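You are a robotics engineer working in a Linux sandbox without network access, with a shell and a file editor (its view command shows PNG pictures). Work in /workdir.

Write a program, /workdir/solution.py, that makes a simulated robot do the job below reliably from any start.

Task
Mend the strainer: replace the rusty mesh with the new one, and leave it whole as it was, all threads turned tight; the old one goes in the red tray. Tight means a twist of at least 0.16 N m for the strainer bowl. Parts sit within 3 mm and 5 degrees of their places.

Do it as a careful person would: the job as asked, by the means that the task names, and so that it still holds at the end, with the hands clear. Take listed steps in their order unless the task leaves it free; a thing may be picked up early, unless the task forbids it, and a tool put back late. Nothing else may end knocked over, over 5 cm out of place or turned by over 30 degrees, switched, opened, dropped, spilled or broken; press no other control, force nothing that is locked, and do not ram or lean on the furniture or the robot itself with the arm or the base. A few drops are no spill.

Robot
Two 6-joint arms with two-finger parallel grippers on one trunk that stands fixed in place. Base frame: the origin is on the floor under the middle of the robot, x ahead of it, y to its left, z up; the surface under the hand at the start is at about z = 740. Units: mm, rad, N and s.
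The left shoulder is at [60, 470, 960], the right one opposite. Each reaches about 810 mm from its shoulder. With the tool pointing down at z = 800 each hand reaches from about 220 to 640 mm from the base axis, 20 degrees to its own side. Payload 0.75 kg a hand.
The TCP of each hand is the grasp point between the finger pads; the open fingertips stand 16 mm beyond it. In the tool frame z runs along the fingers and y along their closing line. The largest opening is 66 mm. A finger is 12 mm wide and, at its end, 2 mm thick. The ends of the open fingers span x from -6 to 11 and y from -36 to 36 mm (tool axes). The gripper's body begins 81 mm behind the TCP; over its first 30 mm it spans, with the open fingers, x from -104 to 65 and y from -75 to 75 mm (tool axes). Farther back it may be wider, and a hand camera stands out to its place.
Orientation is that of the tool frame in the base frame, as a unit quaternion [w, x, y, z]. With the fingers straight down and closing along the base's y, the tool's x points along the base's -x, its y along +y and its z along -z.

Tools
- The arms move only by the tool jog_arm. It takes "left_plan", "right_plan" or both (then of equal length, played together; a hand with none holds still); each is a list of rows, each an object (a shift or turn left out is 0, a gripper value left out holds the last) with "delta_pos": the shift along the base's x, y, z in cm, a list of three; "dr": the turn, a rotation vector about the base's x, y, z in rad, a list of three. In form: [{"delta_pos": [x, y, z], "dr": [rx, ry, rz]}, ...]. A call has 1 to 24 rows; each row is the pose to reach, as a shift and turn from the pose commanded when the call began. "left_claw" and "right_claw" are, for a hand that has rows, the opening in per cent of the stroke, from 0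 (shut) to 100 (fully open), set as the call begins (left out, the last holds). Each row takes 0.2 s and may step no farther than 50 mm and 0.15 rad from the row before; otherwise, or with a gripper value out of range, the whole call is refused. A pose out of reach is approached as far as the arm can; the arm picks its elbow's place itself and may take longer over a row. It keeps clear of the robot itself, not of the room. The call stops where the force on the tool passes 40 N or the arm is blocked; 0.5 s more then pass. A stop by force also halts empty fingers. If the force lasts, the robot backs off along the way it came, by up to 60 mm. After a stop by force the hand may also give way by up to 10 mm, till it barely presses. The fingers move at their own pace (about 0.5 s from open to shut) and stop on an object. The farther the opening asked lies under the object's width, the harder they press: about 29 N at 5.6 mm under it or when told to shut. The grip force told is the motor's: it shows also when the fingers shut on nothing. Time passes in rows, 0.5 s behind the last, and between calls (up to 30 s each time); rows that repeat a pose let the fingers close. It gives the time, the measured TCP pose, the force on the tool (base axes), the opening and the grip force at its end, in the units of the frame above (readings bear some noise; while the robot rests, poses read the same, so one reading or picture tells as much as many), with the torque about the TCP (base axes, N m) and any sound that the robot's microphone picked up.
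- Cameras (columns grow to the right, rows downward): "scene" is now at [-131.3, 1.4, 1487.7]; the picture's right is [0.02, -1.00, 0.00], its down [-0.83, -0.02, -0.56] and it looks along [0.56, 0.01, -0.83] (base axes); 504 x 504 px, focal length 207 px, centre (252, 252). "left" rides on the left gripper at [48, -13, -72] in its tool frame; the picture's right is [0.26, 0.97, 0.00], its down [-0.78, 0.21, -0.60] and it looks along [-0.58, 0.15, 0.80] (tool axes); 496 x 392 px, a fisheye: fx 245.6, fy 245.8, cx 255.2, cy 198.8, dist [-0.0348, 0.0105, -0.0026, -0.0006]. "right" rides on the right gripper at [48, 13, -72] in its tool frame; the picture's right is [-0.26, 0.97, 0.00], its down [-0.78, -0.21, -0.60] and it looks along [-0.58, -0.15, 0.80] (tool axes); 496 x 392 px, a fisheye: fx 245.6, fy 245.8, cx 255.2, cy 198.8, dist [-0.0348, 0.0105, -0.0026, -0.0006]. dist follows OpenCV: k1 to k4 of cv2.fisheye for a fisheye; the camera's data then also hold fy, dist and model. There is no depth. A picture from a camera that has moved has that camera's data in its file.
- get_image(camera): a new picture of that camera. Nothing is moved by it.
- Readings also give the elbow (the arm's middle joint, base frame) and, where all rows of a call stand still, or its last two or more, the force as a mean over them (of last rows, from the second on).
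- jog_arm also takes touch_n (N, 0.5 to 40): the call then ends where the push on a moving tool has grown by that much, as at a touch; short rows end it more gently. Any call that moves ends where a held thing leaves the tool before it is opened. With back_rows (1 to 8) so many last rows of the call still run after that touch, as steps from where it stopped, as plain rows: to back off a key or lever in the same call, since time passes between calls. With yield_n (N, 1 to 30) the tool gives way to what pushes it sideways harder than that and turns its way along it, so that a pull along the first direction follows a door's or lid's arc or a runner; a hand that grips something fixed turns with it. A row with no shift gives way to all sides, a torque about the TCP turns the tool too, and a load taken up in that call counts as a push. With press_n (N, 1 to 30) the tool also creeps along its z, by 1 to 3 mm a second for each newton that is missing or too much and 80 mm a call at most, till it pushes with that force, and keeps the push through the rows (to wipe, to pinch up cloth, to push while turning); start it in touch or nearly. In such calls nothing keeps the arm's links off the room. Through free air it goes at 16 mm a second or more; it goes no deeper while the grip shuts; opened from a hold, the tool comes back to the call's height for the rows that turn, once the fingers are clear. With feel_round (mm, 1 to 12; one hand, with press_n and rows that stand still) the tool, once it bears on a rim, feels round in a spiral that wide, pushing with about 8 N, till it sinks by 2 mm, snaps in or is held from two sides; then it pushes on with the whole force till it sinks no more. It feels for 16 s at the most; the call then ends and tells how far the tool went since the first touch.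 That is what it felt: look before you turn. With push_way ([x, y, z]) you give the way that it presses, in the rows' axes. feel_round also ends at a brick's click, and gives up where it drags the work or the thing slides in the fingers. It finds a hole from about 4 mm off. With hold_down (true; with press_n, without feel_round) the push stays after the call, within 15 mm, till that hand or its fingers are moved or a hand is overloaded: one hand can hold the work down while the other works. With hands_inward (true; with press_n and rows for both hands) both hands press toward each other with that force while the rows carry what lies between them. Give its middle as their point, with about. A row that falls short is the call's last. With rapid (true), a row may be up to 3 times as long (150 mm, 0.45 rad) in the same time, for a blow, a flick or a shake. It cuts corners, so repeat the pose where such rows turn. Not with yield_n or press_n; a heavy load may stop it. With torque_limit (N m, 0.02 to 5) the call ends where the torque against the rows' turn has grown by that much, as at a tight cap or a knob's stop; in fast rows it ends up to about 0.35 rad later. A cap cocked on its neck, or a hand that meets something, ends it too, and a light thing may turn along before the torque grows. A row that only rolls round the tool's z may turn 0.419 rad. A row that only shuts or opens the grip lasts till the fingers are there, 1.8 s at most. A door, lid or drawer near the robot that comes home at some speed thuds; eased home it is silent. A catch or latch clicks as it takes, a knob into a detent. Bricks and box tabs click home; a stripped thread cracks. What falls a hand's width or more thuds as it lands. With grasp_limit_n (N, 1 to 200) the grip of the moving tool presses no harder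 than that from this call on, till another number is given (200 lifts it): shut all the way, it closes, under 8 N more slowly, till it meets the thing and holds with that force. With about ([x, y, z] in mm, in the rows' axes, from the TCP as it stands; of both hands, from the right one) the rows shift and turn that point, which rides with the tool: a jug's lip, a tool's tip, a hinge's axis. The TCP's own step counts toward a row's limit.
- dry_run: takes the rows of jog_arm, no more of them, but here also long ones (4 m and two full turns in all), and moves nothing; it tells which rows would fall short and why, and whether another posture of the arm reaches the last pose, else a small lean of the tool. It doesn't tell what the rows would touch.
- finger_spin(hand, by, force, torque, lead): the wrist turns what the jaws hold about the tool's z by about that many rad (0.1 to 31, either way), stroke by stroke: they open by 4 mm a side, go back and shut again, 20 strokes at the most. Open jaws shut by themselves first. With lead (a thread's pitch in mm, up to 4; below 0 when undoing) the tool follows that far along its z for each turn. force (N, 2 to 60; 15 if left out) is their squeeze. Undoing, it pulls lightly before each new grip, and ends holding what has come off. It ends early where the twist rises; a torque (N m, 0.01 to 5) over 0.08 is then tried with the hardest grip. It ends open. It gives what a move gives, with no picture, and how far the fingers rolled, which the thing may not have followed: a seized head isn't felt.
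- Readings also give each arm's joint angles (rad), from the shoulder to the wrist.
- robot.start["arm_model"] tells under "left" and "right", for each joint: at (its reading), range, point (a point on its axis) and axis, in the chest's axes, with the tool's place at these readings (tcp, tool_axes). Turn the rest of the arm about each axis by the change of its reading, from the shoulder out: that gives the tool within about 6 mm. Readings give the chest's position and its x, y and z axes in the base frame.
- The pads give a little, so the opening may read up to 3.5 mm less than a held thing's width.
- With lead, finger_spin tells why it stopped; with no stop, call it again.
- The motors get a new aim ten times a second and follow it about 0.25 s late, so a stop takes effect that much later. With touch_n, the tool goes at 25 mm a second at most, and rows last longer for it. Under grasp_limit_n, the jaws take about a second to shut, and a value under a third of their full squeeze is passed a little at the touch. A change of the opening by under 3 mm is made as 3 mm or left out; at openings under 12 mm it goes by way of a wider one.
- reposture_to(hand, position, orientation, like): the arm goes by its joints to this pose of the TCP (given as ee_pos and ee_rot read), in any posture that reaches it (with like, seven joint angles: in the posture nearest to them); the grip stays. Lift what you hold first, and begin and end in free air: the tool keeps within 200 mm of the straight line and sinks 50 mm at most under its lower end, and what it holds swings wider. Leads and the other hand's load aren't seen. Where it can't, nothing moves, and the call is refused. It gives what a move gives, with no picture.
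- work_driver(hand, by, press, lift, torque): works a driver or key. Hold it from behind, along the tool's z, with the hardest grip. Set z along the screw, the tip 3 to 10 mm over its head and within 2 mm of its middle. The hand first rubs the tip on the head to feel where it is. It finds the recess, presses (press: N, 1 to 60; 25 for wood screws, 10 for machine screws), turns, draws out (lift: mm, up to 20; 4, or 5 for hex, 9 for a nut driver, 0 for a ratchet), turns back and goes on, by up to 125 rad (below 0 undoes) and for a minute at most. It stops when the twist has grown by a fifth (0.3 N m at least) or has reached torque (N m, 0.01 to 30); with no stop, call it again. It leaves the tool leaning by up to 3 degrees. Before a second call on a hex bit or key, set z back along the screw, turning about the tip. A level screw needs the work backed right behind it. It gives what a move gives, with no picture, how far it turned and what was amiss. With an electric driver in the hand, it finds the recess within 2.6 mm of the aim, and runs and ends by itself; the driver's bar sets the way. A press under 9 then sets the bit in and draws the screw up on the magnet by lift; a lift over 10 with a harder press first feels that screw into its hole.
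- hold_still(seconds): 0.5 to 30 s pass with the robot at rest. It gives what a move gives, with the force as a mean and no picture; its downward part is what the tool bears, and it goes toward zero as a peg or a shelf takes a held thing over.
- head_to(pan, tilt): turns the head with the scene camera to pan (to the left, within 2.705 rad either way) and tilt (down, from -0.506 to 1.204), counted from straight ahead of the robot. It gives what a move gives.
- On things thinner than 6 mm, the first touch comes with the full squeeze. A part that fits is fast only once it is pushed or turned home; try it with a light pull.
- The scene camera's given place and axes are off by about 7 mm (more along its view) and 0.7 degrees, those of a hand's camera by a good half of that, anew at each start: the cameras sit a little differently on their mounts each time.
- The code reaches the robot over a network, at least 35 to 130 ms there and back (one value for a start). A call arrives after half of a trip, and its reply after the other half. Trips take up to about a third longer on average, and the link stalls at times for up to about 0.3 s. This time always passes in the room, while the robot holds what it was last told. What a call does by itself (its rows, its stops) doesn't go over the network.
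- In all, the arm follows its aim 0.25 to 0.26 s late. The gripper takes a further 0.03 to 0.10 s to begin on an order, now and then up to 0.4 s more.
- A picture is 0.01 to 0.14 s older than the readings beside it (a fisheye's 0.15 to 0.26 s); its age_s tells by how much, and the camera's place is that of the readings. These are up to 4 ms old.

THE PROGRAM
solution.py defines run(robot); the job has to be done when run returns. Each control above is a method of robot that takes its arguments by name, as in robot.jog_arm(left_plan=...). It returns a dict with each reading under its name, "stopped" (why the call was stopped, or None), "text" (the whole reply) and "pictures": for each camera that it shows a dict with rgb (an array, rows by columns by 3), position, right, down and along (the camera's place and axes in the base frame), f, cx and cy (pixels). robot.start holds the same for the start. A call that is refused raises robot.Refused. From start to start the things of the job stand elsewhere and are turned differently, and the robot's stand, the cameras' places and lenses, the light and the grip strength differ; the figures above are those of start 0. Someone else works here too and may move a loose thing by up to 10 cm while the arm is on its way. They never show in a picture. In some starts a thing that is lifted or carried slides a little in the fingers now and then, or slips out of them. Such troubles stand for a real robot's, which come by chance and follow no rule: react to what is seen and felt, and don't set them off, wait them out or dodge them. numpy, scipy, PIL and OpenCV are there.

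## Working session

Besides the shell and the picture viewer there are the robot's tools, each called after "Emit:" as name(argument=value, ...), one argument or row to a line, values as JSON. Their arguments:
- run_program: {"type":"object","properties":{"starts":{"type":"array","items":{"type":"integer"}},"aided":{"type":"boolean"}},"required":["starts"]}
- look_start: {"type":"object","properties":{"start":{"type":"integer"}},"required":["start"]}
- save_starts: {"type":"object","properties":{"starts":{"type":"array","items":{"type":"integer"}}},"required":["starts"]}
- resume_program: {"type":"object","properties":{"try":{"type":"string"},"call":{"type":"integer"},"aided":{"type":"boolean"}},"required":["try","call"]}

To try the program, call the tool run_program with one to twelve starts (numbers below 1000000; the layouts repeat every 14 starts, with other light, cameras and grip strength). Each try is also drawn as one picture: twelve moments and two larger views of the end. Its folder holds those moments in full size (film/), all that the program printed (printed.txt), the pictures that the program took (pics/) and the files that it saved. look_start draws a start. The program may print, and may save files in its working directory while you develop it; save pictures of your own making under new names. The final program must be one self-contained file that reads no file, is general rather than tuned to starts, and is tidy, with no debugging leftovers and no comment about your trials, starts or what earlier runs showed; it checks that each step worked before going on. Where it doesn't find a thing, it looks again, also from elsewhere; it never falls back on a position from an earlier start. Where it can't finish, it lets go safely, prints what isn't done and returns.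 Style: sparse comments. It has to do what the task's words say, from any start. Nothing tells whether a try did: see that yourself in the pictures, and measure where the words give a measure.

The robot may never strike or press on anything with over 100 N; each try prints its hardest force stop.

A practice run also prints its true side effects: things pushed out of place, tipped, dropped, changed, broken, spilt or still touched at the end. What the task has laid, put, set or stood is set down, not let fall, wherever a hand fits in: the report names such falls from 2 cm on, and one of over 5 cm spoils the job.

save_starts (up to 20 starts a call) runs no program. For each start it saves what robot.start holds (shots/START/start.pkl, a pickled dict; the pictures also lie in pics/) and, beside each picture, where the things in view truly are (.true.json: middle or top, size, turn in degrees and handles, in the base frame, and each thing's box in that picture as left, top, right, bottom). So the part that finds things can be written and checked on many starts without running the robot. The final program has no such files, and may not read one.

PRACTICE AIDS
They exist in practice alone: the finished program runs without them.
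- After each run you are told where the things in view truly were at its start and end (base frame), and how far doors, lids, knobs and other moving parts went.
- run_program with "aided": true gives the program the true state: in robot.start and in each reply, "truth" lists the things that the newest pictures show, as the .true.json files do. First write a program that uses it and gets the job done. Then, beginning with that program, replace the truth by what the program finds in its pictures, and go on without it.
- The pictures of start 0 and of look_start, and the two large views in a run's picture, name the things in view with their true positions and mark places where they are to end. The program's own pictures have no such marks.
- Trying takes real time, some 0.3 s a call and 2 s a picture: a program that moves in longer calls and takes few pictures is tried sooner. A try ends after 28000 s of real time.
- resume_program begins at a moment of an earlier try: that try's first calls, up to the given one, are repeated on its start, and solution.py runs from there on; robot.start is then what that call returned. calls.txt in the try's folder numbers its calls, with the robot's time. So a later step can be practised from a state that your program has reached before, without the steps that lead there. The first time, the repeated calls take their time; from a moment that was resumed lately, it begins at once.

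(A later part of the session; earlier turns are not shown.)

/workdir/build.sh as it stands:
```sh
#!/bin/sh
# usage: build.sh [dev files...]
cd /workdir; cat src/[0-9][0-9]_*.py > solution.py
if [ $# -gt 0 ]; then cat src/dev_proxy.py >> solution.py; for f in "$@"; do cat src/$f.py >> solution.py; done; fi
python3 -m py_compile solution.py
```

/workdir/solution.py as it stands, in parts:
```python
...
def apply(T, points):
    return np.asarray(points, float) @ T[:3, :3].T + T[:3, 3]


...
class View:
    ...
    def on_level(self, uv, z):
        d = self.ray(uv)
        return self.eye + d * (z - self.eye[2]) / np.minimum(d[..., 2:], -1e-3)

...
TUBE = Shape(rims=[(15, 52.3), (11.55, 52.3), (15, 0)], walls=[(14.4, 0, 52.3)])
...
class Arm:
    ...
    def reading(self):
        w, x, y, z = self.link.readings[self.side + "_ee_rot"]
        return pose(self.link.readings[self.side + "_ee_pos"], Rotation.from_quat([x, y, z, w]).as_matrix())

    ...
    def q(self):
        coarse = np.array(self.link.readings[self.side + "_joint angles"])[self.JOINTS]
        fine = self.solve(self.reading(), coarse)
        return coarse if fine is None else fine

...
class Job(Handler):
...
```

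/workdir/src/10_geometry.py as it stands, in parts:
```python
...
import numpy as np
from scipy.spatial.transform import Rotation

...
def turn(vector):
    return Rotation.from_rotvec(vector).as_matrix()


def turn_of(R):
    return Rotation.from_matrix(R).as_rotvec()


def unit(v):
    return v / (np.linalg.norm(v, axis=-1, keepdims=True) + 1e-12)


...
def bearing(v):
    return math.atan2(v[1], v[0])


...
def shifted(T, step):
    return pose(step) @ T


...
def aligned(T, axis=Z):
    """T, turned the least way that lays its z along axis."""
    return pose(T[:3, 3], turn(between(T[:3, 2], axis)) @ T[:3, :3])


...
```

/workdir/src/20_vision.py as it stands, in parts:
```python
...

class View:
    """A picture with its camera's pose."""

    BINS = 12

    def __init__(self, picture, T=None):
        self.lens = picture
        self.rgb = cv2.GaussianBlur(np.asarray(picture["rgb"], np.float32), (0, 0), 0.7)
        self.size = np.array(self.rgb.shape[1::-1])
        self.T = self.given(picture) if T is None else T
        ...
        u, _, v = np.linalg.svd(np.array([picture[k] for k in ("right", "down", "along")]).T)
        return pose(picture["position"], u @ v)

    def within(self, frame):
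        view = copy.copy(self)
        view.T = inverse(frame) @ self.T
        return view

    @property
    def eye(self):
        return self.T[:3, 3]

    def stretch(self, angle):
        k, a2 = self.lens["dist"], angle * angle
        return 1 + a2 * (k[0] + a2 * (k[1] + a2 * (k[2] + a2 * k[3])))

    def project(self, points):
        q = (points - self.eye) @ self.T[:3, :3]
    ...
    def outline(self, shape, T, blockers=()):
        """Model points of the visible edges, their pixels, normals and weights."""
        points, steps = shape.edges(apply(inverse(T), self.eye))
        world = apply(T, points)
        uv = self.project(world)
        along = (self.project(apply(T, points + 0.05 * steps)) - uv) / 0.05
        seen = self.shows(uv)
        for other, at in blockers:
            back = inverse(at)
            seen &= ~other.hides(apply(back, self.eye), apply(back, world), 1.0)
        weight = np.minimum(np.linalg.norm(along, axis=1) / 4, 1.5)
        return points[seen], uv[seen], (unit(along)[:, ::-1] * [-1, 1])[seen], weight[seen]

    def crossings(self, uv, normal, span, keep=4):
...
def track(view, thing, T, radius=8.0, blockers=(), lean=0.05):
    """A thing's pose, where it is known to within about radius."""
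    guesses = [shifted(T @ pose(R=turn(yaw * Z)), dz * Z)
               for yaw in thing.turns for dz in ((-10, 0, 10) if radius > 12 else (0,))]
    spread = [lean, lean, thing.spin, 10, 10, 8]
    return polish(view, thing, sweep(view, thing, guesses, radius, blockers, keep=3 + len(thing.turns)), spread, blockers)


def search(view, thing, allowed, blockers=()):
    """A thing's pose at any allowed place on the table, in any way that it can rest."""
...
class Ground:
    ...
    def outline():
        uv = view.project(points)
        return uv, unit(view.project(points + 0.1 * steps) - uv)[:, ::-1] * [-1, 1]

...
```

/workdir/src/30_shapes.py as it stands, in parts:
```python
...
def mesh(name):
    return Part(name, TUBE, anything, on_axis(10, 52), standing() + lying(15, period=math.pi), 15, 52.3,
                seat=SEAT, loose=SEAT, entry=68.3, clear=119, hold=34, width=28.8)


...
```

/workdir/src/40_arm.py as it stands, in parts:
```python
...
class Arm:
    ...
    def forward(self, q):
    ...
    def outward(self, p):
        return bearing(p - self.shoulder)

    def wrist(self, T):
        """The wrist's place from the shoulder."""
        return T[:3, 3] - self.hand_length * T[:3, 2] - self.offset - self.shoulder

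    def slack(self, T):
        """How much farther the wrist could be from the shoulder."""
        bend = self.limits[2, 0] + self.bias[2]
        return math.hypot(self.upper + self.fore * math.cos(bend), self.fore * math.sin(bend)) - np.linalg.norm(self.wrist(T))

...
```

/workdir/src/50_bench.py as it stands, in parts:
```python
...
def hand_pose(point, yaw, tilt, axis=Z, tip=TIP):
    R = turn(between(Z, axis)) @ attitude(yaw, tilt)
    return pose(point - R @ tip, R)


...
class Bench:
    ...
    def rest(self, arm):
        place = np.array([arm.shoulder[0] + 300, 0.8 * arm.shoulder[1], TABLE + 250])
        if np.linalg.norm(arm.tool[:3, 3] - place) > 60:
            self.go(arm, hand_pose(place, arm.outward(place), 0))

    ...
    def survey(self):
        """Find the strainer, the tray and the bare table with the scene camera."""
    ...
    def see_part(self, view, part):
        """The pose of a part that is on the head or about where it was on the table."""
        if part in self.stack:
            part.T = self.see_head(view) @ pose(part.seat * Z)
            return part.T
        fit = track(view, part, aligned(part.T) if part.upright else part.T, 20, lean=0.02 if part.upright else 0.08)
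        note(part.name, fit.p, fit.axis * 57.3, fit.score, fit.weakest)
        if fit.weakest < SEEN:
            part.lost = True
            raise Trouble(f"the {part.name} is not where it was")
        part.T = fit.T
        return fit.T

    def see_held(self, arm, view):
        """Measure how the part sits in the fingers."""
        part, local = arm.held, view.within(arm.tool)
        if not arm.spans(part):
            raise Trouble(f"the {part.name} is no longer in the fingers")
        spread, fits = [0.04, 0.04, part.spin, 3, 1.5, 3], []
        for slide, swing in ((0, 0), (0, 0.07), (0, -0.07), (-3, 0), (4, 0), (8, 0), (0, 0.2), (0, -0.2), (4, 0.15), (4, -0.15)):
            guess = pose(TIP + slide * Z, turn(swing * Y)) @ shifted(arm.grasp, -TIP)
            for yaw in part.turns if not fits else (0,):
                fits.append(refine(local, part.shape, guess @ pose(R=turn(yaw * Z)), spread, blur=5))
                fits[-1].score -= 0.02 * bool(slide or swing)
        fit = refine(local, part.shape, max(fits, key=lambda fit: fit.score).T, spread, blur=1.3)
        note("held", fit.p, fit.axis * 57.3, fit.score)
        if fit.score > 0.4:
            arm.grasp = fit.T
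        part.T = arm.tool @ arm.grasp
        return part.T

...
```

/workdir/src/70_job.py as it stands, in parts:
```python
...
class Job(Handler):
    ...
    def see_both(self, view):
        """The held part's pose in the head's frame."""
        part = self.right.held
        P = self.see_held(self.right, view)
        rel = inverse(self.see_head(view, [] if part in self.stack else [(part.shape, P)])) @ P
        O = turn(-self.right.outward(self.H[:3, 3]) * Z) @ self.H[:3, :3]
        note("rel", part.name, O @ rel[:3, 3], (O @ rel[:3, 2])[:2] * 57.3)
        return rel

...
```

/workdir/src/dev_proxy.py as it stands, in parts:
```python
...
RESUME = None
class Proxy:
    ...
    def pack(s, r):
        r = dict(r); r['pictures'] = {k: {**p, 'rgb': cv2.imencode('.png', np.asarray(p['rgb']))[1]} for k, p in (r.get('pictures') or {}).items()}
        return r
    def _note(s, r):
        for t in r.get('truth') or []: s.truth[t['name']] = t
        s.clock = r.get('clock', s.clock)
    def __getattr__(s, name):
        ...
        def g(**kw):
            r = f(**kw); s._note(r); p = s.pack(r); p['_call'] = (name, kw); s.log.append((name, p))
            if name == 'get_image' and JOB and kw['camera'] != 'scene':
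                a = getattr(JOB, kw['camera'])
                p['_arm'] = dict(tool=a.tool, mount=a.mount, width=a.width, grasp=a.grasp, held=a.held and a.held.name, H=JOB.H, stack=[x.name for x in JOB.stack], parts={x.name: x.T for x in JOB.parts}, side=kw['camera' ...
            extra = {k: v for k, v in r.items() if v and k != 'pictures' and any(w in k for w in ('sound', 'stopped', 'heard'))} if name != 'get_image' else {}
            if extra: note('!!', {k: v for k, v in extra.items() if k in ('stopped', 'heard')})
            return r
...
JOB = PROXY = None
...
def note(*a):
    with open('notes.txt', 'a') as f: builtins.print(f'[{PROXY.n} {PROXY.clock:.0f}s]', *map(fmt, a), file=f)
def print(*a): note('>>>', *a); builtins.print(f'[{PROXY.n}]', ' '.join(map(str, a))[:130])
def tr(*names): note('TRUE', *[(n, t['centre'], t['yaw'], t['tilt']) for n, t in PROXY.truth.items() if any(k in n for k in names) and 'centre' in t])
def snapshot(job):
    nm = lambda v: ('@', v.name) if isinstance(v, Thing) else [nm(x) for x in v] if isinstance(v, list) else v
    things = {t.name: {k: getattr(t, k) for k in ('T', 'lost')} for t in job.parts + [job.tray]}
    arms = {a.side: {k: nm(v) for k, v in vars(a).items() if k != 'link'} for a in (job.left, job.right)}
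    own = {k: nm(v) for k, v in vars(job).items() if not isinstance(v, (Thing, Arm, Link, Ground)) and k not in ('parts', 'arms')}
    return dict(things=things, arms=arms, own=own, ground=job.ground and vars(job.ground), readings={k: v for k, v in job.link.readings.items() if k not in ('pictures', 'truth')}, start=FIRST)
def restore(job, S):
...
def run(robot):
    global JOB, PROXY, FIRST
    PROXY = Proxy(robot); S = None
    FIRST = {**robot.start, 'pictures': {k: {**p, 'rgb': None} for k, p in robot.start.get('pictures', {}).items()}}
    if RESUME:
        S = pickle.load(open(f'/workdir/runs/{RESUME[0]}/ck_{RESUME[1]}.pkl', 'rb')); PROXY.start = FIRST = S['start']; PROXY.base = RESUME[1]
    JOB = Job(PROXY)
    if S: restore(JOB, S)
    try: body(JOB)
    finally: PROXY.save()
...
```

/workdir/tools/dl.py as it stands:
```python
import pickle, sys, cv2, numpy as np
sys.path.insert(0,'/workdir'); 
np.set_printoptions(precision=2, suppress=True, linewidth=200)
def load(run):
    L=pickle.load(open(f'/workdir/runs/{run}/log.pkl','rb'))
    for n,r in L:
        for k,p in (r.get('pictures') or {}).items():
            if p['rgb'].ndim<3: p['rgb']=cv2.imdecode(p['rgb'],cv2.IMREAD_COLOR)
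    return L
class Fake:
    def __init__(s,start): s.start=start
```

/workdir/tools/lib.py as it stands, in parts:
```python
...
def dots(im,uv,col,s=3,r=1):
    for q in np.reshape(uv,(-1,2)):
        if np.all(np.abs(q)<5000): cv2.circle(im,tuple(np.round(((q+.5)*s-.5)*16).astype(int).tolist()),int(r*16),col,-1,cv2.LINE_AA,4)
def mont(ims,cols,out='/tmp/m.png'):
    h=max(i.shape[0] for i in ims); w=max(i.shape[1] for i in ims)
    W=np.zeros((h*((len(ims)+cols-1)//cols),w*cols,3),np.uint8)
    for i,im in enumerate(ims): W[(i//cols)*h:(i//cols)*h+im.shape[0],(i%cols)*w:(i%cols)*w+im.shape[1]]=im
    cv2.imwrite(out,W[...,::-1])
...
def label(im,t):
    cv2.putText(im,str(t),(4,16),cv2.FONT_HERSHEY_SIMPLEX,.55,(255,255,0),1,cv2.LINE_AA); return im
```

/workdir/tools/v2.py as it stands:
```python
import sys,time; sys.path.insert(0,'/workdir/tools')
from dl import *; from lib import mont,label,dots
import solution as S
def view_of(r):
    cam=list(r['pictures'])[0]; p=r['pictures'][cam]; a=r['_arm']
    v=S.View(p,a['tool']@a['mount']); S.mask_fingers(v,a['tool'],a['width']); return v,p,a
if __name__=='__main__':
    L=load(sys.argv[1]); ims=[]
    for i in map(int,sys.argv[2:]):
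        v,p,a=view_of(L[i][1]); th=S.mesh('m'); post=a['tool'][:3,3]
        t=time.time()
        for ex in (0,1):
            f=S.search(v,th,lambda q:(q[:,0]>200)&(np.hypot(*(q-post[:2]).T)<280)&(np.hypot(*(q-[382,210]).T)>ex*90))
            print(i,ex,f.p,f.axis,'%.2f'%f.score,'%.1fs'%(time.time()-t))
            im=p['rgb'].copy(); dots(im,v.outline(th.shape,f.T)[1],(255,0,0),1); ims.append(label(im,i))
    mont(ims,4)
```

View /tmp/m.png

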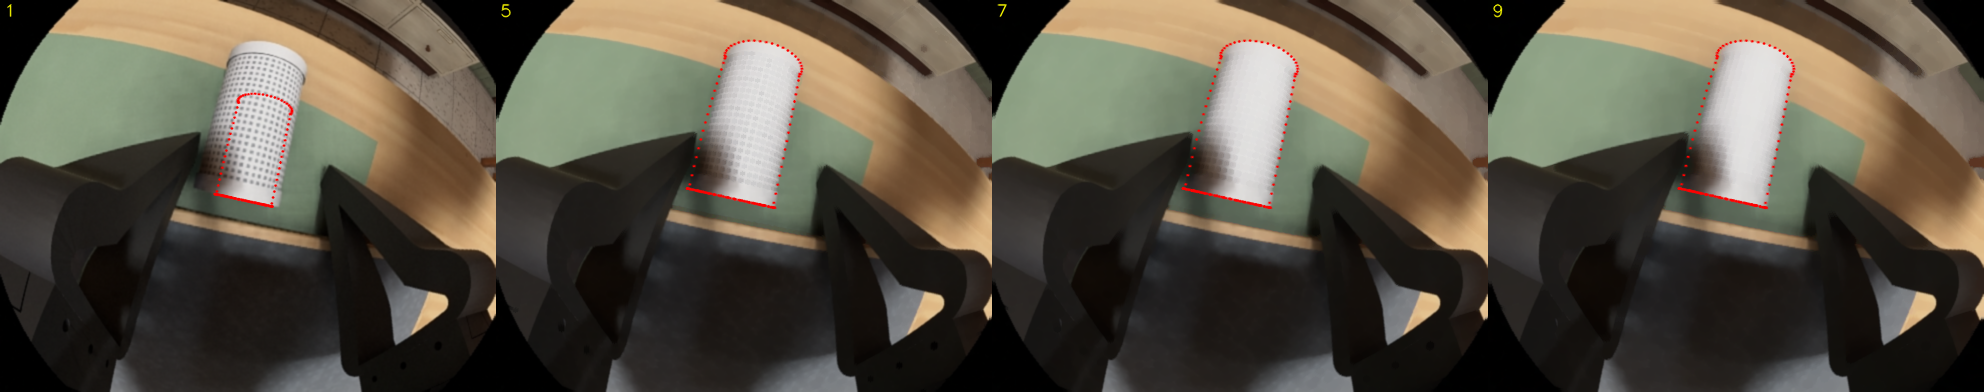

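```bash
cd /workdir && cat > tools/v6.py <<'E'
import sys,time; sys.path.insert(0,'/workdir/tools')
from v4 import *
import copy
def closed(v,k,md):
    w=copy.copy(v); x=cv2.morphologyEx(v.rgb,cv2.MORPH_CLOSE,cv2.getStructuringElement(cv2.MORPH_RECT,(k,k)))
    if md: x=cv2.medianBlur(x,md)
    w.rgb=x; w._response=None; return w
L=load('025_start3'); m=S.mesh('m'); ims=[]
T0=L[33][1]['_arm']['parts']['new mesh']
for k,md in ((5,0),(5,5),(7,0),(7,5)):
  for rad in (20,8):
    T=T0; out=[]
    for i in (33,35,37,39,41):
        v,p,a=view_of(L[i][1]); w=closed(v,k,md); f=S.track(w,m,T,rad,lean=.08); T=f.T
        out.append('%.0f %.2f %.2f |'%(f.p[2],f.score,f.weakest))
        if i==39 and rad==20: im=w.rgb.astype(np.uint8).copy(); dots(im,v.outline(m.shape,T)[1],(255,0,0),1,.7); ims.append(label(im,k))
    print(k,md,rad,*out)
mont(ims,4)
E
python3 tools/v6.py
```

```text
5 0 20 754 0.79 0.63 | 749 0.74 0.69 | 744 0.77 0.76 | 744 0.76 0.74 | 755 0.73 0.51 |
5 0 8 754 0.79 0.63 | 754 0.74 0.64 | 755 0.68 0.56 | 755 0.64 0.51 | 755 0.64 0.58 |
5 5 20 754 0.78 0.64 | 754 0.73 0.64 | 744 0.76 0.75 | 744 0.74 0.73 | 755 0.71 0.51 |
5 5 8 754 0.78 0.64 | 754 0.73 0.65 | 755 0.66 0.60 | 755 0.63 0.51 | 755 0.62 0.55 |
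7 0 20 754 0.77 0.60 | 754 0.72 0.62 | 744 0.76 0.74 | 744 0.74 0.74 | 748 0.70 0.58 |
7 0 8 754 0.77 0.60 | 754 0.72 0.62 | 755 0.66 0.50 | 755 0.64 0.49 | 755 0.61 0.54 |
7 5 20 753 0.76 0.60 | 754 0.71 0.62 | 744 0.75 0.74 | 744 0.73 0.72 | 755 0.68 0.48 |
7 5 8 753 0.76 0.60 | 754 0.71 0.62 | 755 0.63 0.59 | 757 0.60 0.58 | 756 0.58 0.54 |
```

View /tmp/m.png

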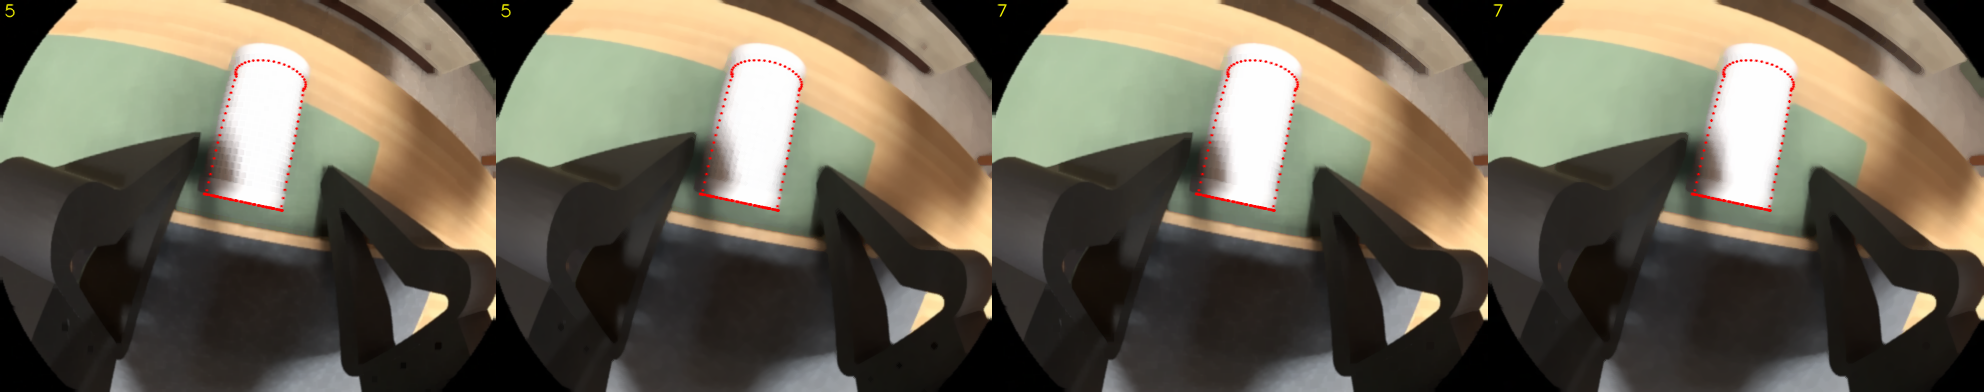

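```bash
cd /workdir && cp solution.py /tmp/sol_before.py && python3 - <<'E'
p='src/20_vision.py'; s=open(p).read()
s=s.replace("""        weight = np.minimum(np.linalg.norm(along, axis=1) / 4, 1.5)
        return points[seen], uv[seen], (unit(along)[:, ::-1] * [-1, 1])[seen], weight[seen]
""","""        points, uv, along = points[seen], uv[seen], along[seen]
        weight = np.minimum(np.linalg.norm(along, axis=1) / 4, 1.5)
        return points, uv, unit(along)[:, ::-1] * [-1, 1], weight / overlap(uv, along)
""")
s=s.replace('''class View:
    """A picture''','''def overlap(uv, along):
    """How many edges run together through each of an outline's pixels."""
    i, j = cKDTree(uv).query_pairs(4, output_type="ndarray").T
    way, length = unit(along), np.linalg.norm(along, axis=1)
    gap = uv[j] - uv[i]
    close = np.abs(gap[:, 0] * way[i, 1] - gap[:, 1] * way[i, 0]) < 1
    near = close * np.abs((way[i] * way[j]).sum(1)) * (1 - np.linalg.norm(gap, axis=1) / 4)
    total = length + np.bincount(i, near * length[j], len(uv)) + np.bincount(j, near * length[i], len(uv))
    return np.maximum(total / np.maximum(length, 4), 1)


class View:
    """A picture''')
s=s.replace('''    @property
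    def eye(self):''','''    def of(self, thing):
        """The view in which to look for a thing: for a mesh, with its holes filled in."""
        if thing.shape is not TUBE:
            return self
        view = copy.copy(self)
        view.rgb, view._response = cv2.morphologyEx(self.rgb, cv2.MORPH_CLOSE, np.ones((5, 5))), None
        return view

    @property
    def eye(self):''')
open(p,'w').write(s)
p='src/10_geometry.py'; s=open(p).read()
s=s.replace("from scipy.spatial.transform","from scipy.spatial import cKDTree\nfrom scipy.spatial.transform")
open(p,'w').write(s)
E
./build.sh none
cat > tools/v6.py <<'E'
import sys,time; sys.path.insert(0,'/workdir/tools')
from v4 import *
L=load('025_start3'); m=S.mesh('m'); ims=[]
T0=L[33][1]['_arm']['parts']['new mesh']
for rad in (20,8):
    T=T0; out=[]
    for i in (33,35,37,39,41):
        v,p,a=view_of(L[i][1]); f=S.track(v.of(m),m,T,rad,lean=.08); T=f.T
        out.append('%.0f %.2f %.2f |'%(f.p[2],f.score,f.weakest))
        if i in(37,39) :
            im=cv2.resize(v.of(m).rgb.astype(np.uint8),None,fx=2,fy=2); dots(im,v.outline(m.shape,T)[1],(255,0,0),2,.7); ims.append(label(im[60:460,320:700].copy(),i))
    print(rad,*out)
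mont(ims,4)
for i in (27,30):
    v,p,a=view_of(L[i][1]); post=a['tool'][:3,3]
    for w in (v,v.of(m)):
        t=time.time(); f=S.search(w,m,lambda q:(q[:,0]>235)&(np.hypot(*(q-post[:2]).T)<280)); print(i,f.p,f.axis,f.score,time.time()-t)
E
python3 tools/v6.py
```

```text
20 753 0.70 0.65 | 754 0.69 0.63 | 743 0.69 0.57 | 744 0.68 0.53 | 745 0.67 0.55 |
8 753 0.70 0.65 | 754 0.71 0.66 | 755 0.68 0.58 | 755 0.65 0.54 | 755 0.65 0.61 |
27 [328.5 198.9 752.6] [-1.  -0.2 -0. ] 0.7625103735215847 2.532327651977539
27 [329.1 197.8 750.2] [-1.  -0.2 -0. ] 0.7498008618435662 2.39278244972229
30 [327.5 199.1 754.6] [-1.  -0.1 -0. ] 0.6929844017275302 2.415614604949951
30 [327.8 198.7 753.5] [-1.  -0.1  0. ] 0.5261021499386302 2.495354175567627
```

View /tmp/m.png

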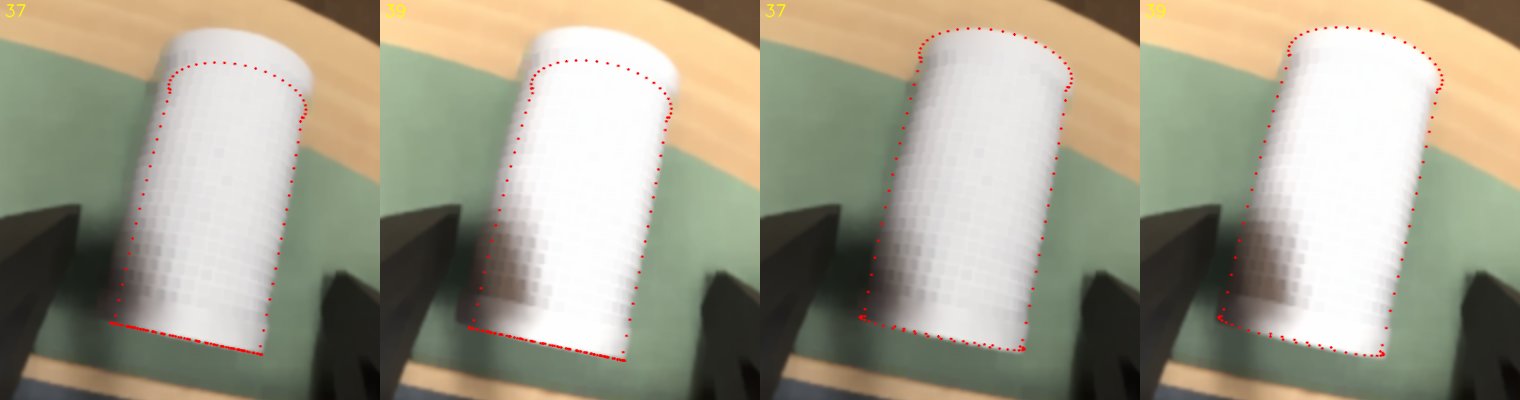

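```bash
cd /workdir && python3 - <<'E'
p='src/20_vision.py'; s=open(p).read()
s=s.replace("""        points, uv, along = points[seen], uv[seen], along[seen]
        weight = np.minimum(np.linalg.norm(along, axis=1) / 4, 1.5)
        return points, uv, unit(along)[:, ::-1] * [-1, 1], weight / overlap(uv, along)
""","""        weight = np.minimum(np.linalg.norm(along, axis=1) / 4, 1.5)
        return points[seen], uv[seen], (unit(along)[:, ::-1] * [-1, 1])[seen], weight[seen]
""")
a=s.index("def overlap("); b=s.index("class View:"); s=s[:a]+s[b:]
s=s.replace("((-10, 0, 10) if radius > 12 else (0,))","((-10, 0, 10) if radius > 25 else (0,))")
open(p,'w').write(s)
p='src/10_geometry.py'; s=open(p).read()
s=s.replace("from scipy.spatial import cKDTree\n","")
open(p,'w').write(s)
p='src/50_bench.py'; s=open(p).read()
s=s.replace("""        fit = track(view, part, aligned(part.T) if part.upright else part.T, 20, lean=0.02 if part.upright else 0.08)
""","""        for radius in (7, 22):
            fit = track(view.of(part), part, aligned(part.T) if part.upright else part.T, radius,
                        lean=0.02 if part.upright else 0.08)
            if fit.score > 0.6:
                break
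""")
s=s.replace("part, local = arm.held, view.within(arm.tool)","part, local = arm.held, view.of(arm.held).within(arm.tool)")
open(p,'w').write(s)
p='src/70_job.py'; s=open(p).read()
s=s.replace("O = turn(-self.right.outward(self.H[:3, 3]) * Z) @ self.H[:3, :3]","O = turn((bearing(self.H[:3, 0]) - self.right.outward(self.H[:3, 3])) * Z)")
open(p,'w').write(s)

p='src/dev_proxy.py'; s=open(p).read()
s=s.replace("            r = f(**kw); s._note(r); p = s.pack(r);","            snap = JOB and copy.deepcopy(snapshot(JOB, True))\n            r = f(**kw); s._note(r); p = s.pack(r); p['_snap'] = snap;")
s=s.replace("def snapshot(job):","def snapshot(job, light=False):")
s=s.replace("things = {t.name: {k: getattr(t, k) for k in ('T', 'lost')}","things = {t.name: {k: getattr(t, k) for k in ('T', 'lost', 'level') if hasattr(t, k)}")
s=s.replace("    return dict(things=things, arms=arms, own=own, ground","    if light: return dict(things=things, arms=arms, own=own)\n    return dict(things=things, arms=arms, own=own, ground")
s=s.replace("""        S = pickle.load(open(f'/workdir/runs/{RESUME[0]}/ck_{RESUME[1]}.pkl', 'rb')); PROXY.start = FIRST = S['start']; PROXY.base = RESUME[1]
""","""        import glob
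        d = f'/workdir/runs/{RESUME[0]}'; cks = sorted(int(f.split('_')[-1][:-4]) for f in glob.glob(d + '/ck_*.pkl')); ck = max(c for c in cks if c <= RESUME[1])
        S = pickle.load(open(f'{d}/ck_{ck}.pkl', 'rb')); PROXY.start = FIRST = S['start']; PROXY.base = RESUME[1]
        if ck != RESUME[1]:
            L = pickle.load(open(d + '/log.pkl', 'rb')); k = RESUME[1] - cks[0]
            for n, r in L[1:k + 1]: S['readings'].update({a: b for a, b in r.items() if a not in ('pictures', 'truth') and a[0] != '_'})
            S.update(L[k + 1][1].get('_snap') or {}); del L
""")
open(p,'w').write(s)
E
cat > src/x1.py <<'E'
def body(job):
    job.survey(); R=PROXY
    for arm in job.arms:
        job.rest(job.left if arm is job.right else job.right)
        for tilt,swing in ((0,0),(0.3,0),(0.8,0),(0.8,.9),(0.8,-.9),(-0.6,0),(-.6,1.5),(-.6,-1.5)):
            note(arm.side,'tilt',tilt,'swing',swing)
            for x in (240,300,360,440):
                row=''
                for y in (330,200,100,0,-100):
                    p=np.array([x,y*(1 if arm is job.left else -1),775.]); G=hand_pose(p,arm.outward(p)+swing,tilt)
                    if arm.slack(G)<8: row+='%-22s'%'.'; continue
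                    T=arm.forward(arm.aim)[0]; mid=shifted(G,150*Z)
                    rows=[{'delta_pos':((K[:3,3]-T[:3,3])/10).tolist(),'dr':turn_of(K[:3,:3]@T[:3,:3].T).tolist()} for K in (G,)]
                    r=R.dry_run(**{arm.side+'_plan':rows}); t=r['text']
                    w=arm.wrist(G)+arm.shoulder
                    row+='%-22s'%('%s %d,%d,%d'%('ok' if 'short' not in t or 'no row' in t.lower() else 'NO',*w))
                    open('dry.txt','a').write(f'{arm.side} {tilt} {swing} {x} {y} {w.round()} :: {t}\n')
                note(x,row)
E
./build.sh x1
```

```text
(no output)
```

Emit:
run_program(
  starts=[3],
  aided=true,
)

```text
start 3: the program ran to its end; ended at 23 s after 268 calls; force stops 0; side effects: none; picture: runs/026_start3/film.png
truly, at the start (base frame, mm): strainer head middle [392.0, -11.0, 799.0], turned -121.0 degrees; new mesh middle [288.0, 210.0, 754.0], turned -82.0 degrees; strainer cover middle [392.0, -11.0, 856.0], turned -121.0 degrees; scrap top [351.0, -342.0, 744.0], turned -57.0 degrees; strainer board middle [438.0, 260.0, 744.0], turned -82.0 degrees; red tray middle [351.0, -342.0, 755.0], turned -57.0 degrees
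truly, at the end (base frame, mm): strainer head middle [392.0, -11.0, 799.0], turned -121.0 degrees; new mesh middle [288.0, 210.0, 754.0], turned -82.0 degrees; strainer cover middle [392.0, -11.0, 856.0], turned -121.0 degrees; scrap top [351.0, -342.0, 744.0], turned -57.0 degrees; red tray middle [351.0, -342.0, 755.0], turned -57.0 degrees; strainer board middle [438.0, 260.0, 744.0], turned -82.0 degrees; purple towel middle [611.0, 518.0, 768.0], its own corners [[577.0, 557.0, 775.0], [549.0, 487.0, 803.0], [700.0, 462.0, 786.0], [702.0, 582.0, 757.0]], 19% lying open; green linen box middle [610.0, 520.0, 775.0], turned -90.0 degrees; banded pack of pillowcases middle [378.0, -786.0, 967.0], turned 179.0 degrees; banded pack of pillowcases middle [378.0, -786.0, 932.0], turned -178.0 degrees; banded pack of pillowcases middle [377.0, -786.0, 897.0], turned -178.0 degrees
```

```bash
cd /workdir && head -c 1500 runs/026_start3/dry.txt; echo; cut -d: -f3- runs/026_start3/dry.txt | sed 's/[-0-9.]\+/N/g' | sort | uniq -c | sort -rn | head -12 | cut -c1-260
```

```text
right 0 0 240 330 [ 242. -328.  991.] :: every row is in reach
right 0 0 240 200 [ 242. -198.  991.] :: every row is in reach
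right 0 0 240 100 [241. -97. 991.] :: every row is in reach
right 0 0 240 0 [241.   3. 991.] :: every row is in reach
right 0 0 300 330 [ 303. -328.  991.] :: every row is in reach
right 0 0 300 200 [ 302. -198.  991.] :: every row is in reach
right 0 0 300 100 [302. -97. 991.] :: every row is in reach
right 0 0 300 0 [301.   3. 991.] :: every row is in reach
right 0 0 360 330 [ 363. -329.  991.] :: every row is in reach
right 0 0 360 200 [ 362. -198.  991.] :: every row is in reach
right 0 0 360 100 [362. -98. 991.] :: every row is in reach
right 0 0 360 0 [362.   3. 991.] :: every row is in reach
right 0 0 440 330 [ 443. -329.  991.] :: every row is in reach
right 0 0 440 200 [ 442. -198.  991.] :: every row is in reach
right 0 0 440 100 [442. -98. 991.] :: every row is in reach
right 0.3 0 240 330 [ 192. -367.  982.] :: right hand would fall short: row 1 (row 1: the arm would meet the robot's body; short by 9.0 mm and 0.017 rad; no clear posture reaches the last pose from here; it does with the tool turned by [-0.157, 0.209, 0.0] rad about the base axes)
right 0.3 0 240 200 [ 206. -251.  982.] :: right hand would fall short: row 1 (row 1: the arm would meet the robot's body; short by 16.0 mm and 0.035 rad; no clear posture reaches the last pose from here; it does with the tool turned by [-0.052, 0.244, 0.052] rad about the base axes)
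right 0.3 0 240
    206  every row is in reach
     17  right hand would fall short: row N (row N: the arm would meet the robot's body; short by N mm and N rad; no clear posture reaches the last pose from here; it does with the tool turned by [N, N, N] rad about the base axes)
     17  left hand would fall short: row N (row N: the arm would meet the robot's body; short by N mm and N rad; no clear posture reaches the last pose from here; it does with the tool turned by [N, N, N] rad about the base axes)
      7  right hand would fall short: row N (row N: the arm can't take that pose from this posture; short by N mm and N rad; another posture of the arm reaches the last pose)
      5  left hand would fall short: row N (row N: the arm can't take that pose from this posture; short by N mm and N rad; another posture of the arm reaches the last pose)
      2  right hand would fall short: row N (row N: the arm would meet the robot's body; short by N mm and N rad; no clear posture reaches the last pose from here)
      2  right hand would fall short: row N (row N: the arm can't take that pose from this posture; short by N mm and N rad; no clear posture reaches the last pose from here; it does with the tool turned by [N, N, N] rad about the base axes)
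      2  right hand would fall short: row N (row N: the arm can't take that pose from this posture; short by N mm and N rad; no clear posture reaches the last pose from here)
      2  left hand would fall short: row N (row N: the arm would meet the robot's body; short by N mm and N rad; no clear posture reaches the last pose from here)
      2  left hand would fall short: row N (row N: the arm can't take that pose from this posture; short by N mm and N rad; no clear posture reaches the last pose from here; it does with the tool turned by [N, N, N] rad about the base axes)
      2  left hand would fall short: row N (row N: the arm can't take that pose from this posture; short by N mm and N rad; no clear posture reaches the last pose from here)
```

```bash
cd /workdir && grep '^right' runs/026_start3/dry.txt | sed -E 's/:: every.*/ok/; s/:: right hand.*(body|posture); short by ([0-9.]+) mm.*/\1 \2/' | awk '{$1=""; print}' | tr -d '[]' | awk '$8!="ok" || $5<235' | sort -k7,7n | column -c 200
```

```text
bash: column: command not found
```

```bash
cd /workdir && python3 - <<'E'
import re
rows=[]
for l in open('runs/026_start3/dry.txt'):
    if not l.startswith('right'): continue
    a,b=l.split('::'); v=[float(x) for x in re.findall(r'-?[\d.]+',a)]
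    m=re.search(r'(body|posture); short by ([\d.]+)',b); res=m.group(1)+' '+m.group(2) if m else 'ok'
    if res!='ok' or v[4]<260: rows.append((v[6],v[4],'t%.1f s%.1f w(%d %d %d) %s'%(v[0],v[1],v[4],v[5],v[6],res)))
rows.sort()
for i in range(0,len(rows),4): print(''.join('%-46s'%r[2] for r in rows[i:i+4]))
E
python3 - <<'E'
import sys; sys.path.insert(0,'/workdir/tools')
from dl import *
import solution as S
L=load('026_start3'); p=L[4][1]['pictures']['scene']; v=S.View(p)
col=p['rgb'][:,252].astype(int).sum(1); 
for r in range(200,330): 
    if col[r]<250 and col[r+5]<250 and col[r+20]<260: print(r,[ (z,v.on_level([252,r],z).round()) for z in (800,850,880,900)]); break
E
```

```text
t0.8 s-0.9 w(88 -212 927) body 46.0           t0.8 s-0.9 w(91 -133 927) body 53.0           t0.8 s-0.9 w(92 -294 927) body 38.0           t0.8 s-0.9 w(94 -46 927) body 64.0            
t0.8 s-0.9 w(97 46 927) body 75.0             t0.8 s0.0 w(119 -424 927) posture 74.0        t0.8 s-0.9 w(148 -114 927) ok                 t0.8 s-0.9 w(148 -191 927) ok                 
t0.8 s-0.9 w(150 -30 927) ok                  t0.8 s-0.9 w(153 59 927) ok                   t0.8 s0.0 w(155 -327 927) posture 93.0        t0.8 s-0.9 w(158 -274 927) ok                 
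t0.8 s0.0 w(168 -407 927) posture 69.0        t0.8 s0.0 w(173 -237 927) posture 101.0       t0.8 s0.0 w(185 -143 927) posture 99.0        t0.8 s0.0 w(194 -46 927) body 59.0            
t0.8 s0.0 w(198 -314 927) posture 80.0        t0.8 s-0.9 w(207 -98 927) ok                  t0.8 s-0.9 w(208 -16 927) ok                  t0.8 s-0.9 w(209 -174 927) ok                 
t0.8 s-0.9 w(210 72 927) ok                   t0.8 s0.0 w(217 -228 927) posture 93.0        t0.8 s0.0 w(222 -394 927) posture 65.0        t0.8 s-0.9 w(223 -262 927) ok                 
t0.8 s0.0 w(231 -136 927) ok                  t0.8 s0.9 w(238 -483 927) body 8.0            t0.8 s0.0 w(241 -41 927) ok                   t0.8 s0.0 w(246 -302 927) posture 76.0        
t0.8 s0.0 w(264 -219 927) posture 81.0        t0.8 s0.0 w(315 -288 927) posture 66.0        t-0.6 s1.5 w(127 53 951) body 60.0            t-0.6 s1.5 w(132 -38 951) body 50.0           
t-0.6 s1.5 w(142 -124 951) body 42.0          t-0.6 s1.5 w(171 -227 951) body 31.0          t-0.6 s1.5 w(194 64 951) body 39.0            t-0.6 s1.5 w(201 -25 951) body 26.0           
t-0.6 s1.5 w(213 -111 951) body 11.0          t-0.6 s1.5 w(245 -218 951) ok                 t0.3 s0.0 w(192 -367 982) body 9.0            t0.3 s0.0 w(206 -251 982) body 16.0           
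t0.3 s0.0 w(213 -155 982) body 18.0           t0.3 s0.0 w(218 -57 982) body 19.0            t0.3 s0.0 w(222 42 982) body 19.0             t0.3 s0.0 w(247 -361 982) ok                  
t0.0 s0.0 w(241 -97 991) ok                   t0.0 s0.0 w(241 3 991) ok                     t0.0 s0.0 w(242 -198 991) ok                  t0.0 s0.0 w(242 -328 991) ok                  
231 [(800, array([409.,  -1., 800.])), (850, array([369.,  -1., 850.])), (880, array([346.,  -1., 880.])), (900, array([330.,  -1., 900.]))]
```

```bash
cd /workdir && python3 - <<'E'
import re,sys; sys.path.insert(0,'/workdir/tools')
from dl import *
import solution as S
L=load('026_start3'); job=S.Job(Fake(L[0][1])); out=[]
print({k:v for k,v in L[10][1].items() if k[0]!='_' and k!='truth'})
for l in open('runs/026_start3/dry.txt'):
    a,b=l.split('::'); arm=job.right if a.startswith('right') else job.left
    t,s,x,y=[float(x) for x in re.findall(r'-?[\d.]+',a)][:4]
    m=re.search(r'(body|posture); short by ([\d.]+)',b)
    if m and m.group(1)=='posture': continue
    p=np.array([x,y*(1 if arm is job.left else -1),775.]); G=S.hand_pose(p,arm.outward(p)+s,t)
    P=S.apply(G,S.HAND); k=P[:,0].argmin()
    out.append((P[k,0],P[k,2],m.group(2) if m else 'ok',t,s,arm.side[0],y))
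out.sort()
print(*['%.0f z%.0f %s (%.1f %.1f %s %d)'%o for o in out if o[0]<185 or o[2]!='ok'],sep=' | ')
E
```

```text
{'stopped': None, 'text': 'every row is in reach', 'every row is in reach': '', 'pictures': {}}
63 z819 60.0 (-0.6 1.5 r 0) | 63 z819 61.0 (-0.6 -1.5 l 0) | 64 z819 51.0 (-0.6 -1.5 l 100) | 64 z819 50.0 (-0.6 1.5 r 100) | 68 z819 41.0 (-0.6 -1.5 l 200) | 68 z819 42.0 (-0.6 1.5 r 200) | 71 z874 38.0 (0.8 -0.9 r 330) | 71 z874 39.0 (0.8 0.9 l 330) | 71 z874 64.0 (0.8 -0.9 r 0) | 71 z874 65.0 (0.8 0.9 l 0) | 71 z874 54.0 (0.8 0.9 l 100) | 71 z874 53.0 (0.8 -0.9 r 100) | 72 z874 75.0 (0.8 -0.9 r -100) | 72 z874 77.0 (0.8 0.9 l -100) | 74 z874 46.0 (0.8 0.9 l 200) | 74 z874 46.0 (0.8 -0.9 r 200) | 89 z819 31.0 (-0.6 -1.5 l 330) | 89 z819 31.0 (-0.6 1.5 r 330) | 118 z878 9.0 (0.3 0.0 r 330) | 118 z878 9.0 (0.3 0.0 l 330) | 124 z878 16.0 (0.3 0.0 r 200) | 124 z878 16.0 (0.3 0.0 l 200) | 124 z819 40.0 (-0.6 -1.5 l 0) | 124 z819 39.0 (-0.6 1.5 r 0) | 127 z819 25.0 (-0.6 -1.5 l 100) | 127 z819 26.0 (-0.6 1.5 r 100) | 128 z819 59.0 (0.8 0.0 r -100) | 128 z819 61.0 (0.8 0.0 l -100) | 130 z878 18.0 (0.3 0.0 r 100) | 130 z878 18.0 (0.3 0.0 l 100) | 131 z874 ok (0.8 -0.9 r -100) | 131 z874 ok (0.8 0.9 l -100) | 132 z874 ok (0.8 0.9 l 0) | 132 z874 ok (0.8 -0.9 r 0) | 132 z874 ok (0.8 0.9 l 330) | 132 z874 ok (0.8 -0.9 r 330) | 134 z874 ok (0.8 0.9 l 100) | 134 z874 ok (0.8 -0.9 r 100) | 135 z819 11.0 (-0.6 -1.5 l 200) | 135 z819 11.0 (-0.6 1.5 r 200) | 135 z874 ok (0.8 -0.9 r 200) | 135 z874 ok (0.8 0.9 l 200) | 135 z878 19.0 (0.3 0.0 r 0) | 135 z878 20.0 (0.3 0.0 l 0) | 139 z878 19.0 (0.3 0.0 r -100) | 139 z878 22.0 (0.3 0.0 l -100) | 143 z872 ok (0.0 0.0 r 200) | 143 z872 ok (0.0 0.0 l 200) | 145 z872 ok (0.0 0.0 l 330) | 145 z872 ok (0.0 0.0 r 330) | 145 z872 ok (0.0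 0.0 r 100) | 145 z872 ok (0.0 0.0 l 100) | 148 z872 ok (0.0 0.0 r 0) | 148 z872 ok (0.0 0.0 l 0) | 162 z819 ok (-0.6 -1.5 l 330) | 162 z819 ok (-0.6 1.5 r 330) | 164 z819 8.0 (0.8 0.9 r 330) | 164 z819 10.0 (0.8 -0.9 l 330) | 167 z919 ok (0.8 0.9 r 200) | 167 z919 ok (0.8 -0.9 l 200) | 170 z919 ok (0.8 0.9 r 100) | 170 z919 ok (0.8 -0.9 l 100) | 172 z819 ok (0.8 0.0 r 0) | 172 z819 ok (0.8 0.0 l 0) | 173 z919 ok (0.8 0.9 r 0) | 173 z919 ok (0.8 -0.9 l 0) | 174 z890 ok (-0.6 0.0 l 100) | 174 z890 ok (-0.6 0.0 r 100) | 175 z919 ok (0.8 0.9 r -100) | 175 z919 ok (0.8 -0.9 l -100) | 179 z878 ok (0.3 0.0 l 330) | 179 z878 ok (0.3 0.0 r 330) | 179 z819 ok (0.8 0.0 r -100) | 179 z819 ok (0.8 0.0 l -100) | 180 z890 ok (-0.6 0.0 l 200) | 180 z890 ok (-0.6 0.0 r 200) | 180 z878 ok (0.3 0.0 r 200) | 180 z878 ok (0.3 0.0 l 200) | 184 z878 ok (0.3 0.0 r 100) | 184 z878 ok (0.3 0.0 l 100)
```

```bash
cd /workdir && python3 - <<'E'
import sys; sys.path.insert(0,'/workdir/tools')
from dl import *
import solution as S
L=load('025_start3'); job=S.Job(Fake(L[0][1]))
base=set(L[45][1])
for i in range(46,58):
    r=L[i][1]
    if L[i][0]=='jog_arm':
        job.link.readings.update(r); T=job.left.reading(); P=S.apply(T,S.HAND); k=P[:,0].argmin()
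        print(i,P[k].round(),r['left_elbow'],{k:r[k] for k in r if k not in base and 'mean' not in k},r['_call'][1]['left_plan'][-1]['delta_pos'], r['text'][:20].split('\n')[0])
print([l for l in L[51][1]['text'].split('\n') if 'left' in l])
E
```

```text
46 [167. 136. 996.] [132.0, 341.8, 1228.0] {} [-4.238078844640478, -10.632044156915601, 9.082328169645018] clock: 83.1
47 [137. 183. 914.] [98.8, 395.2, 1253.9] {'left hand out of reach, approached as far as the arm can': "row 8 (row 8: the arm can't take that pose from this posture; short by 6.0 mm and 0.087 rad)"} [-1.0500648955645602, -1.3463703713002644, -6.911443816034705] clock: 85.6
49 [ 129. -108. 1127.] [110.1, 195.1, 1085.0] {'left hand out of reach, approached as far as the arm can': 'row 14 (row 14: the arm is stretched; short by 8.0 mm and 0.017 rad)'} [1.661444615404531, -23.763824320998218, -0.7778305393944038] clock: 90.2
51 [ 129. -110. 1117.] [110.3, 196.9, 1087.9] {'left hand out of reach, approached as far as the arm can': 'row 1 (row 1: the arm is stretched; short by 41.0 mm and 0.035 rad)'} [-1.0889905131509636, -0.9282584008338233, -1.0752028303770544] clock: 91.3
52 [ 129. -109. 1114.] [108.9, 201.0, 1097.2] {} [-0.01858658758962406, -0.04160571258885852, -0.4036309522305942] clock: 92.7
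53 [ 128. -105. 1138.] [109.9, 198.0, 1091.0] {'left hand out of reach, approached as far as the arm can': 'row 1 (row 1: the arm is stretched; short by 31.0 mm and 0.035 rad)'} [-0.5833160931120858, 1.4804214476488142, 13.970468275063535] clock: 93.7
54 [ 123.  -98. 1032.] [103.1, 220.2, 1131.1] {} [-0.4515502674859704, -0.39295928009128434, -8.509578928723021] clock: 99.1
55 [115. -88. 971.] [100.0, 220.1, 1131.1] {} [-0.46056746713495045, -0.5131448205419105, -7.109173390291744] clock: 104.5
56 [115. -90. 954.] [100.0, 214.9, 1124.0] {} [-0.07609137312276175, -0.5247661997555099, -1.3246520362645584] clock: 106.7
57 [ 117.  -75. 1025.] [101.0, 238.1, 1155.2] {} [-0.2327000865517732, 1.884986670475189, 7.59512343391026] clock: 107.6
['left_ee_pos: [281.3, -116.7, 1018.0]', 'left_ee_rot: [0.329, 0.244, 0.912, 0.003]', 'left_ft_force: [3.1, -16.8, 0.5]', 'left_moment: [0.21, 0.16, 0.12]', 'left_grip_width: 28.2', 'left_finger_force: 33.0', 'left_joint angles: [1.391, 0.944, 0.0, 0.333, -0.6, 1.55, 0.784]', 'left_elbow: [110.3, 196.9, 1087.9]', 'left hand out of reach, approached as far as the arm can: row 1 (row 1: the arm is stretched; short by 41.0 mm and 0.035 rad)', "left joints allow a turn about the tool's z of: [3.84, -2.269]"]
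```

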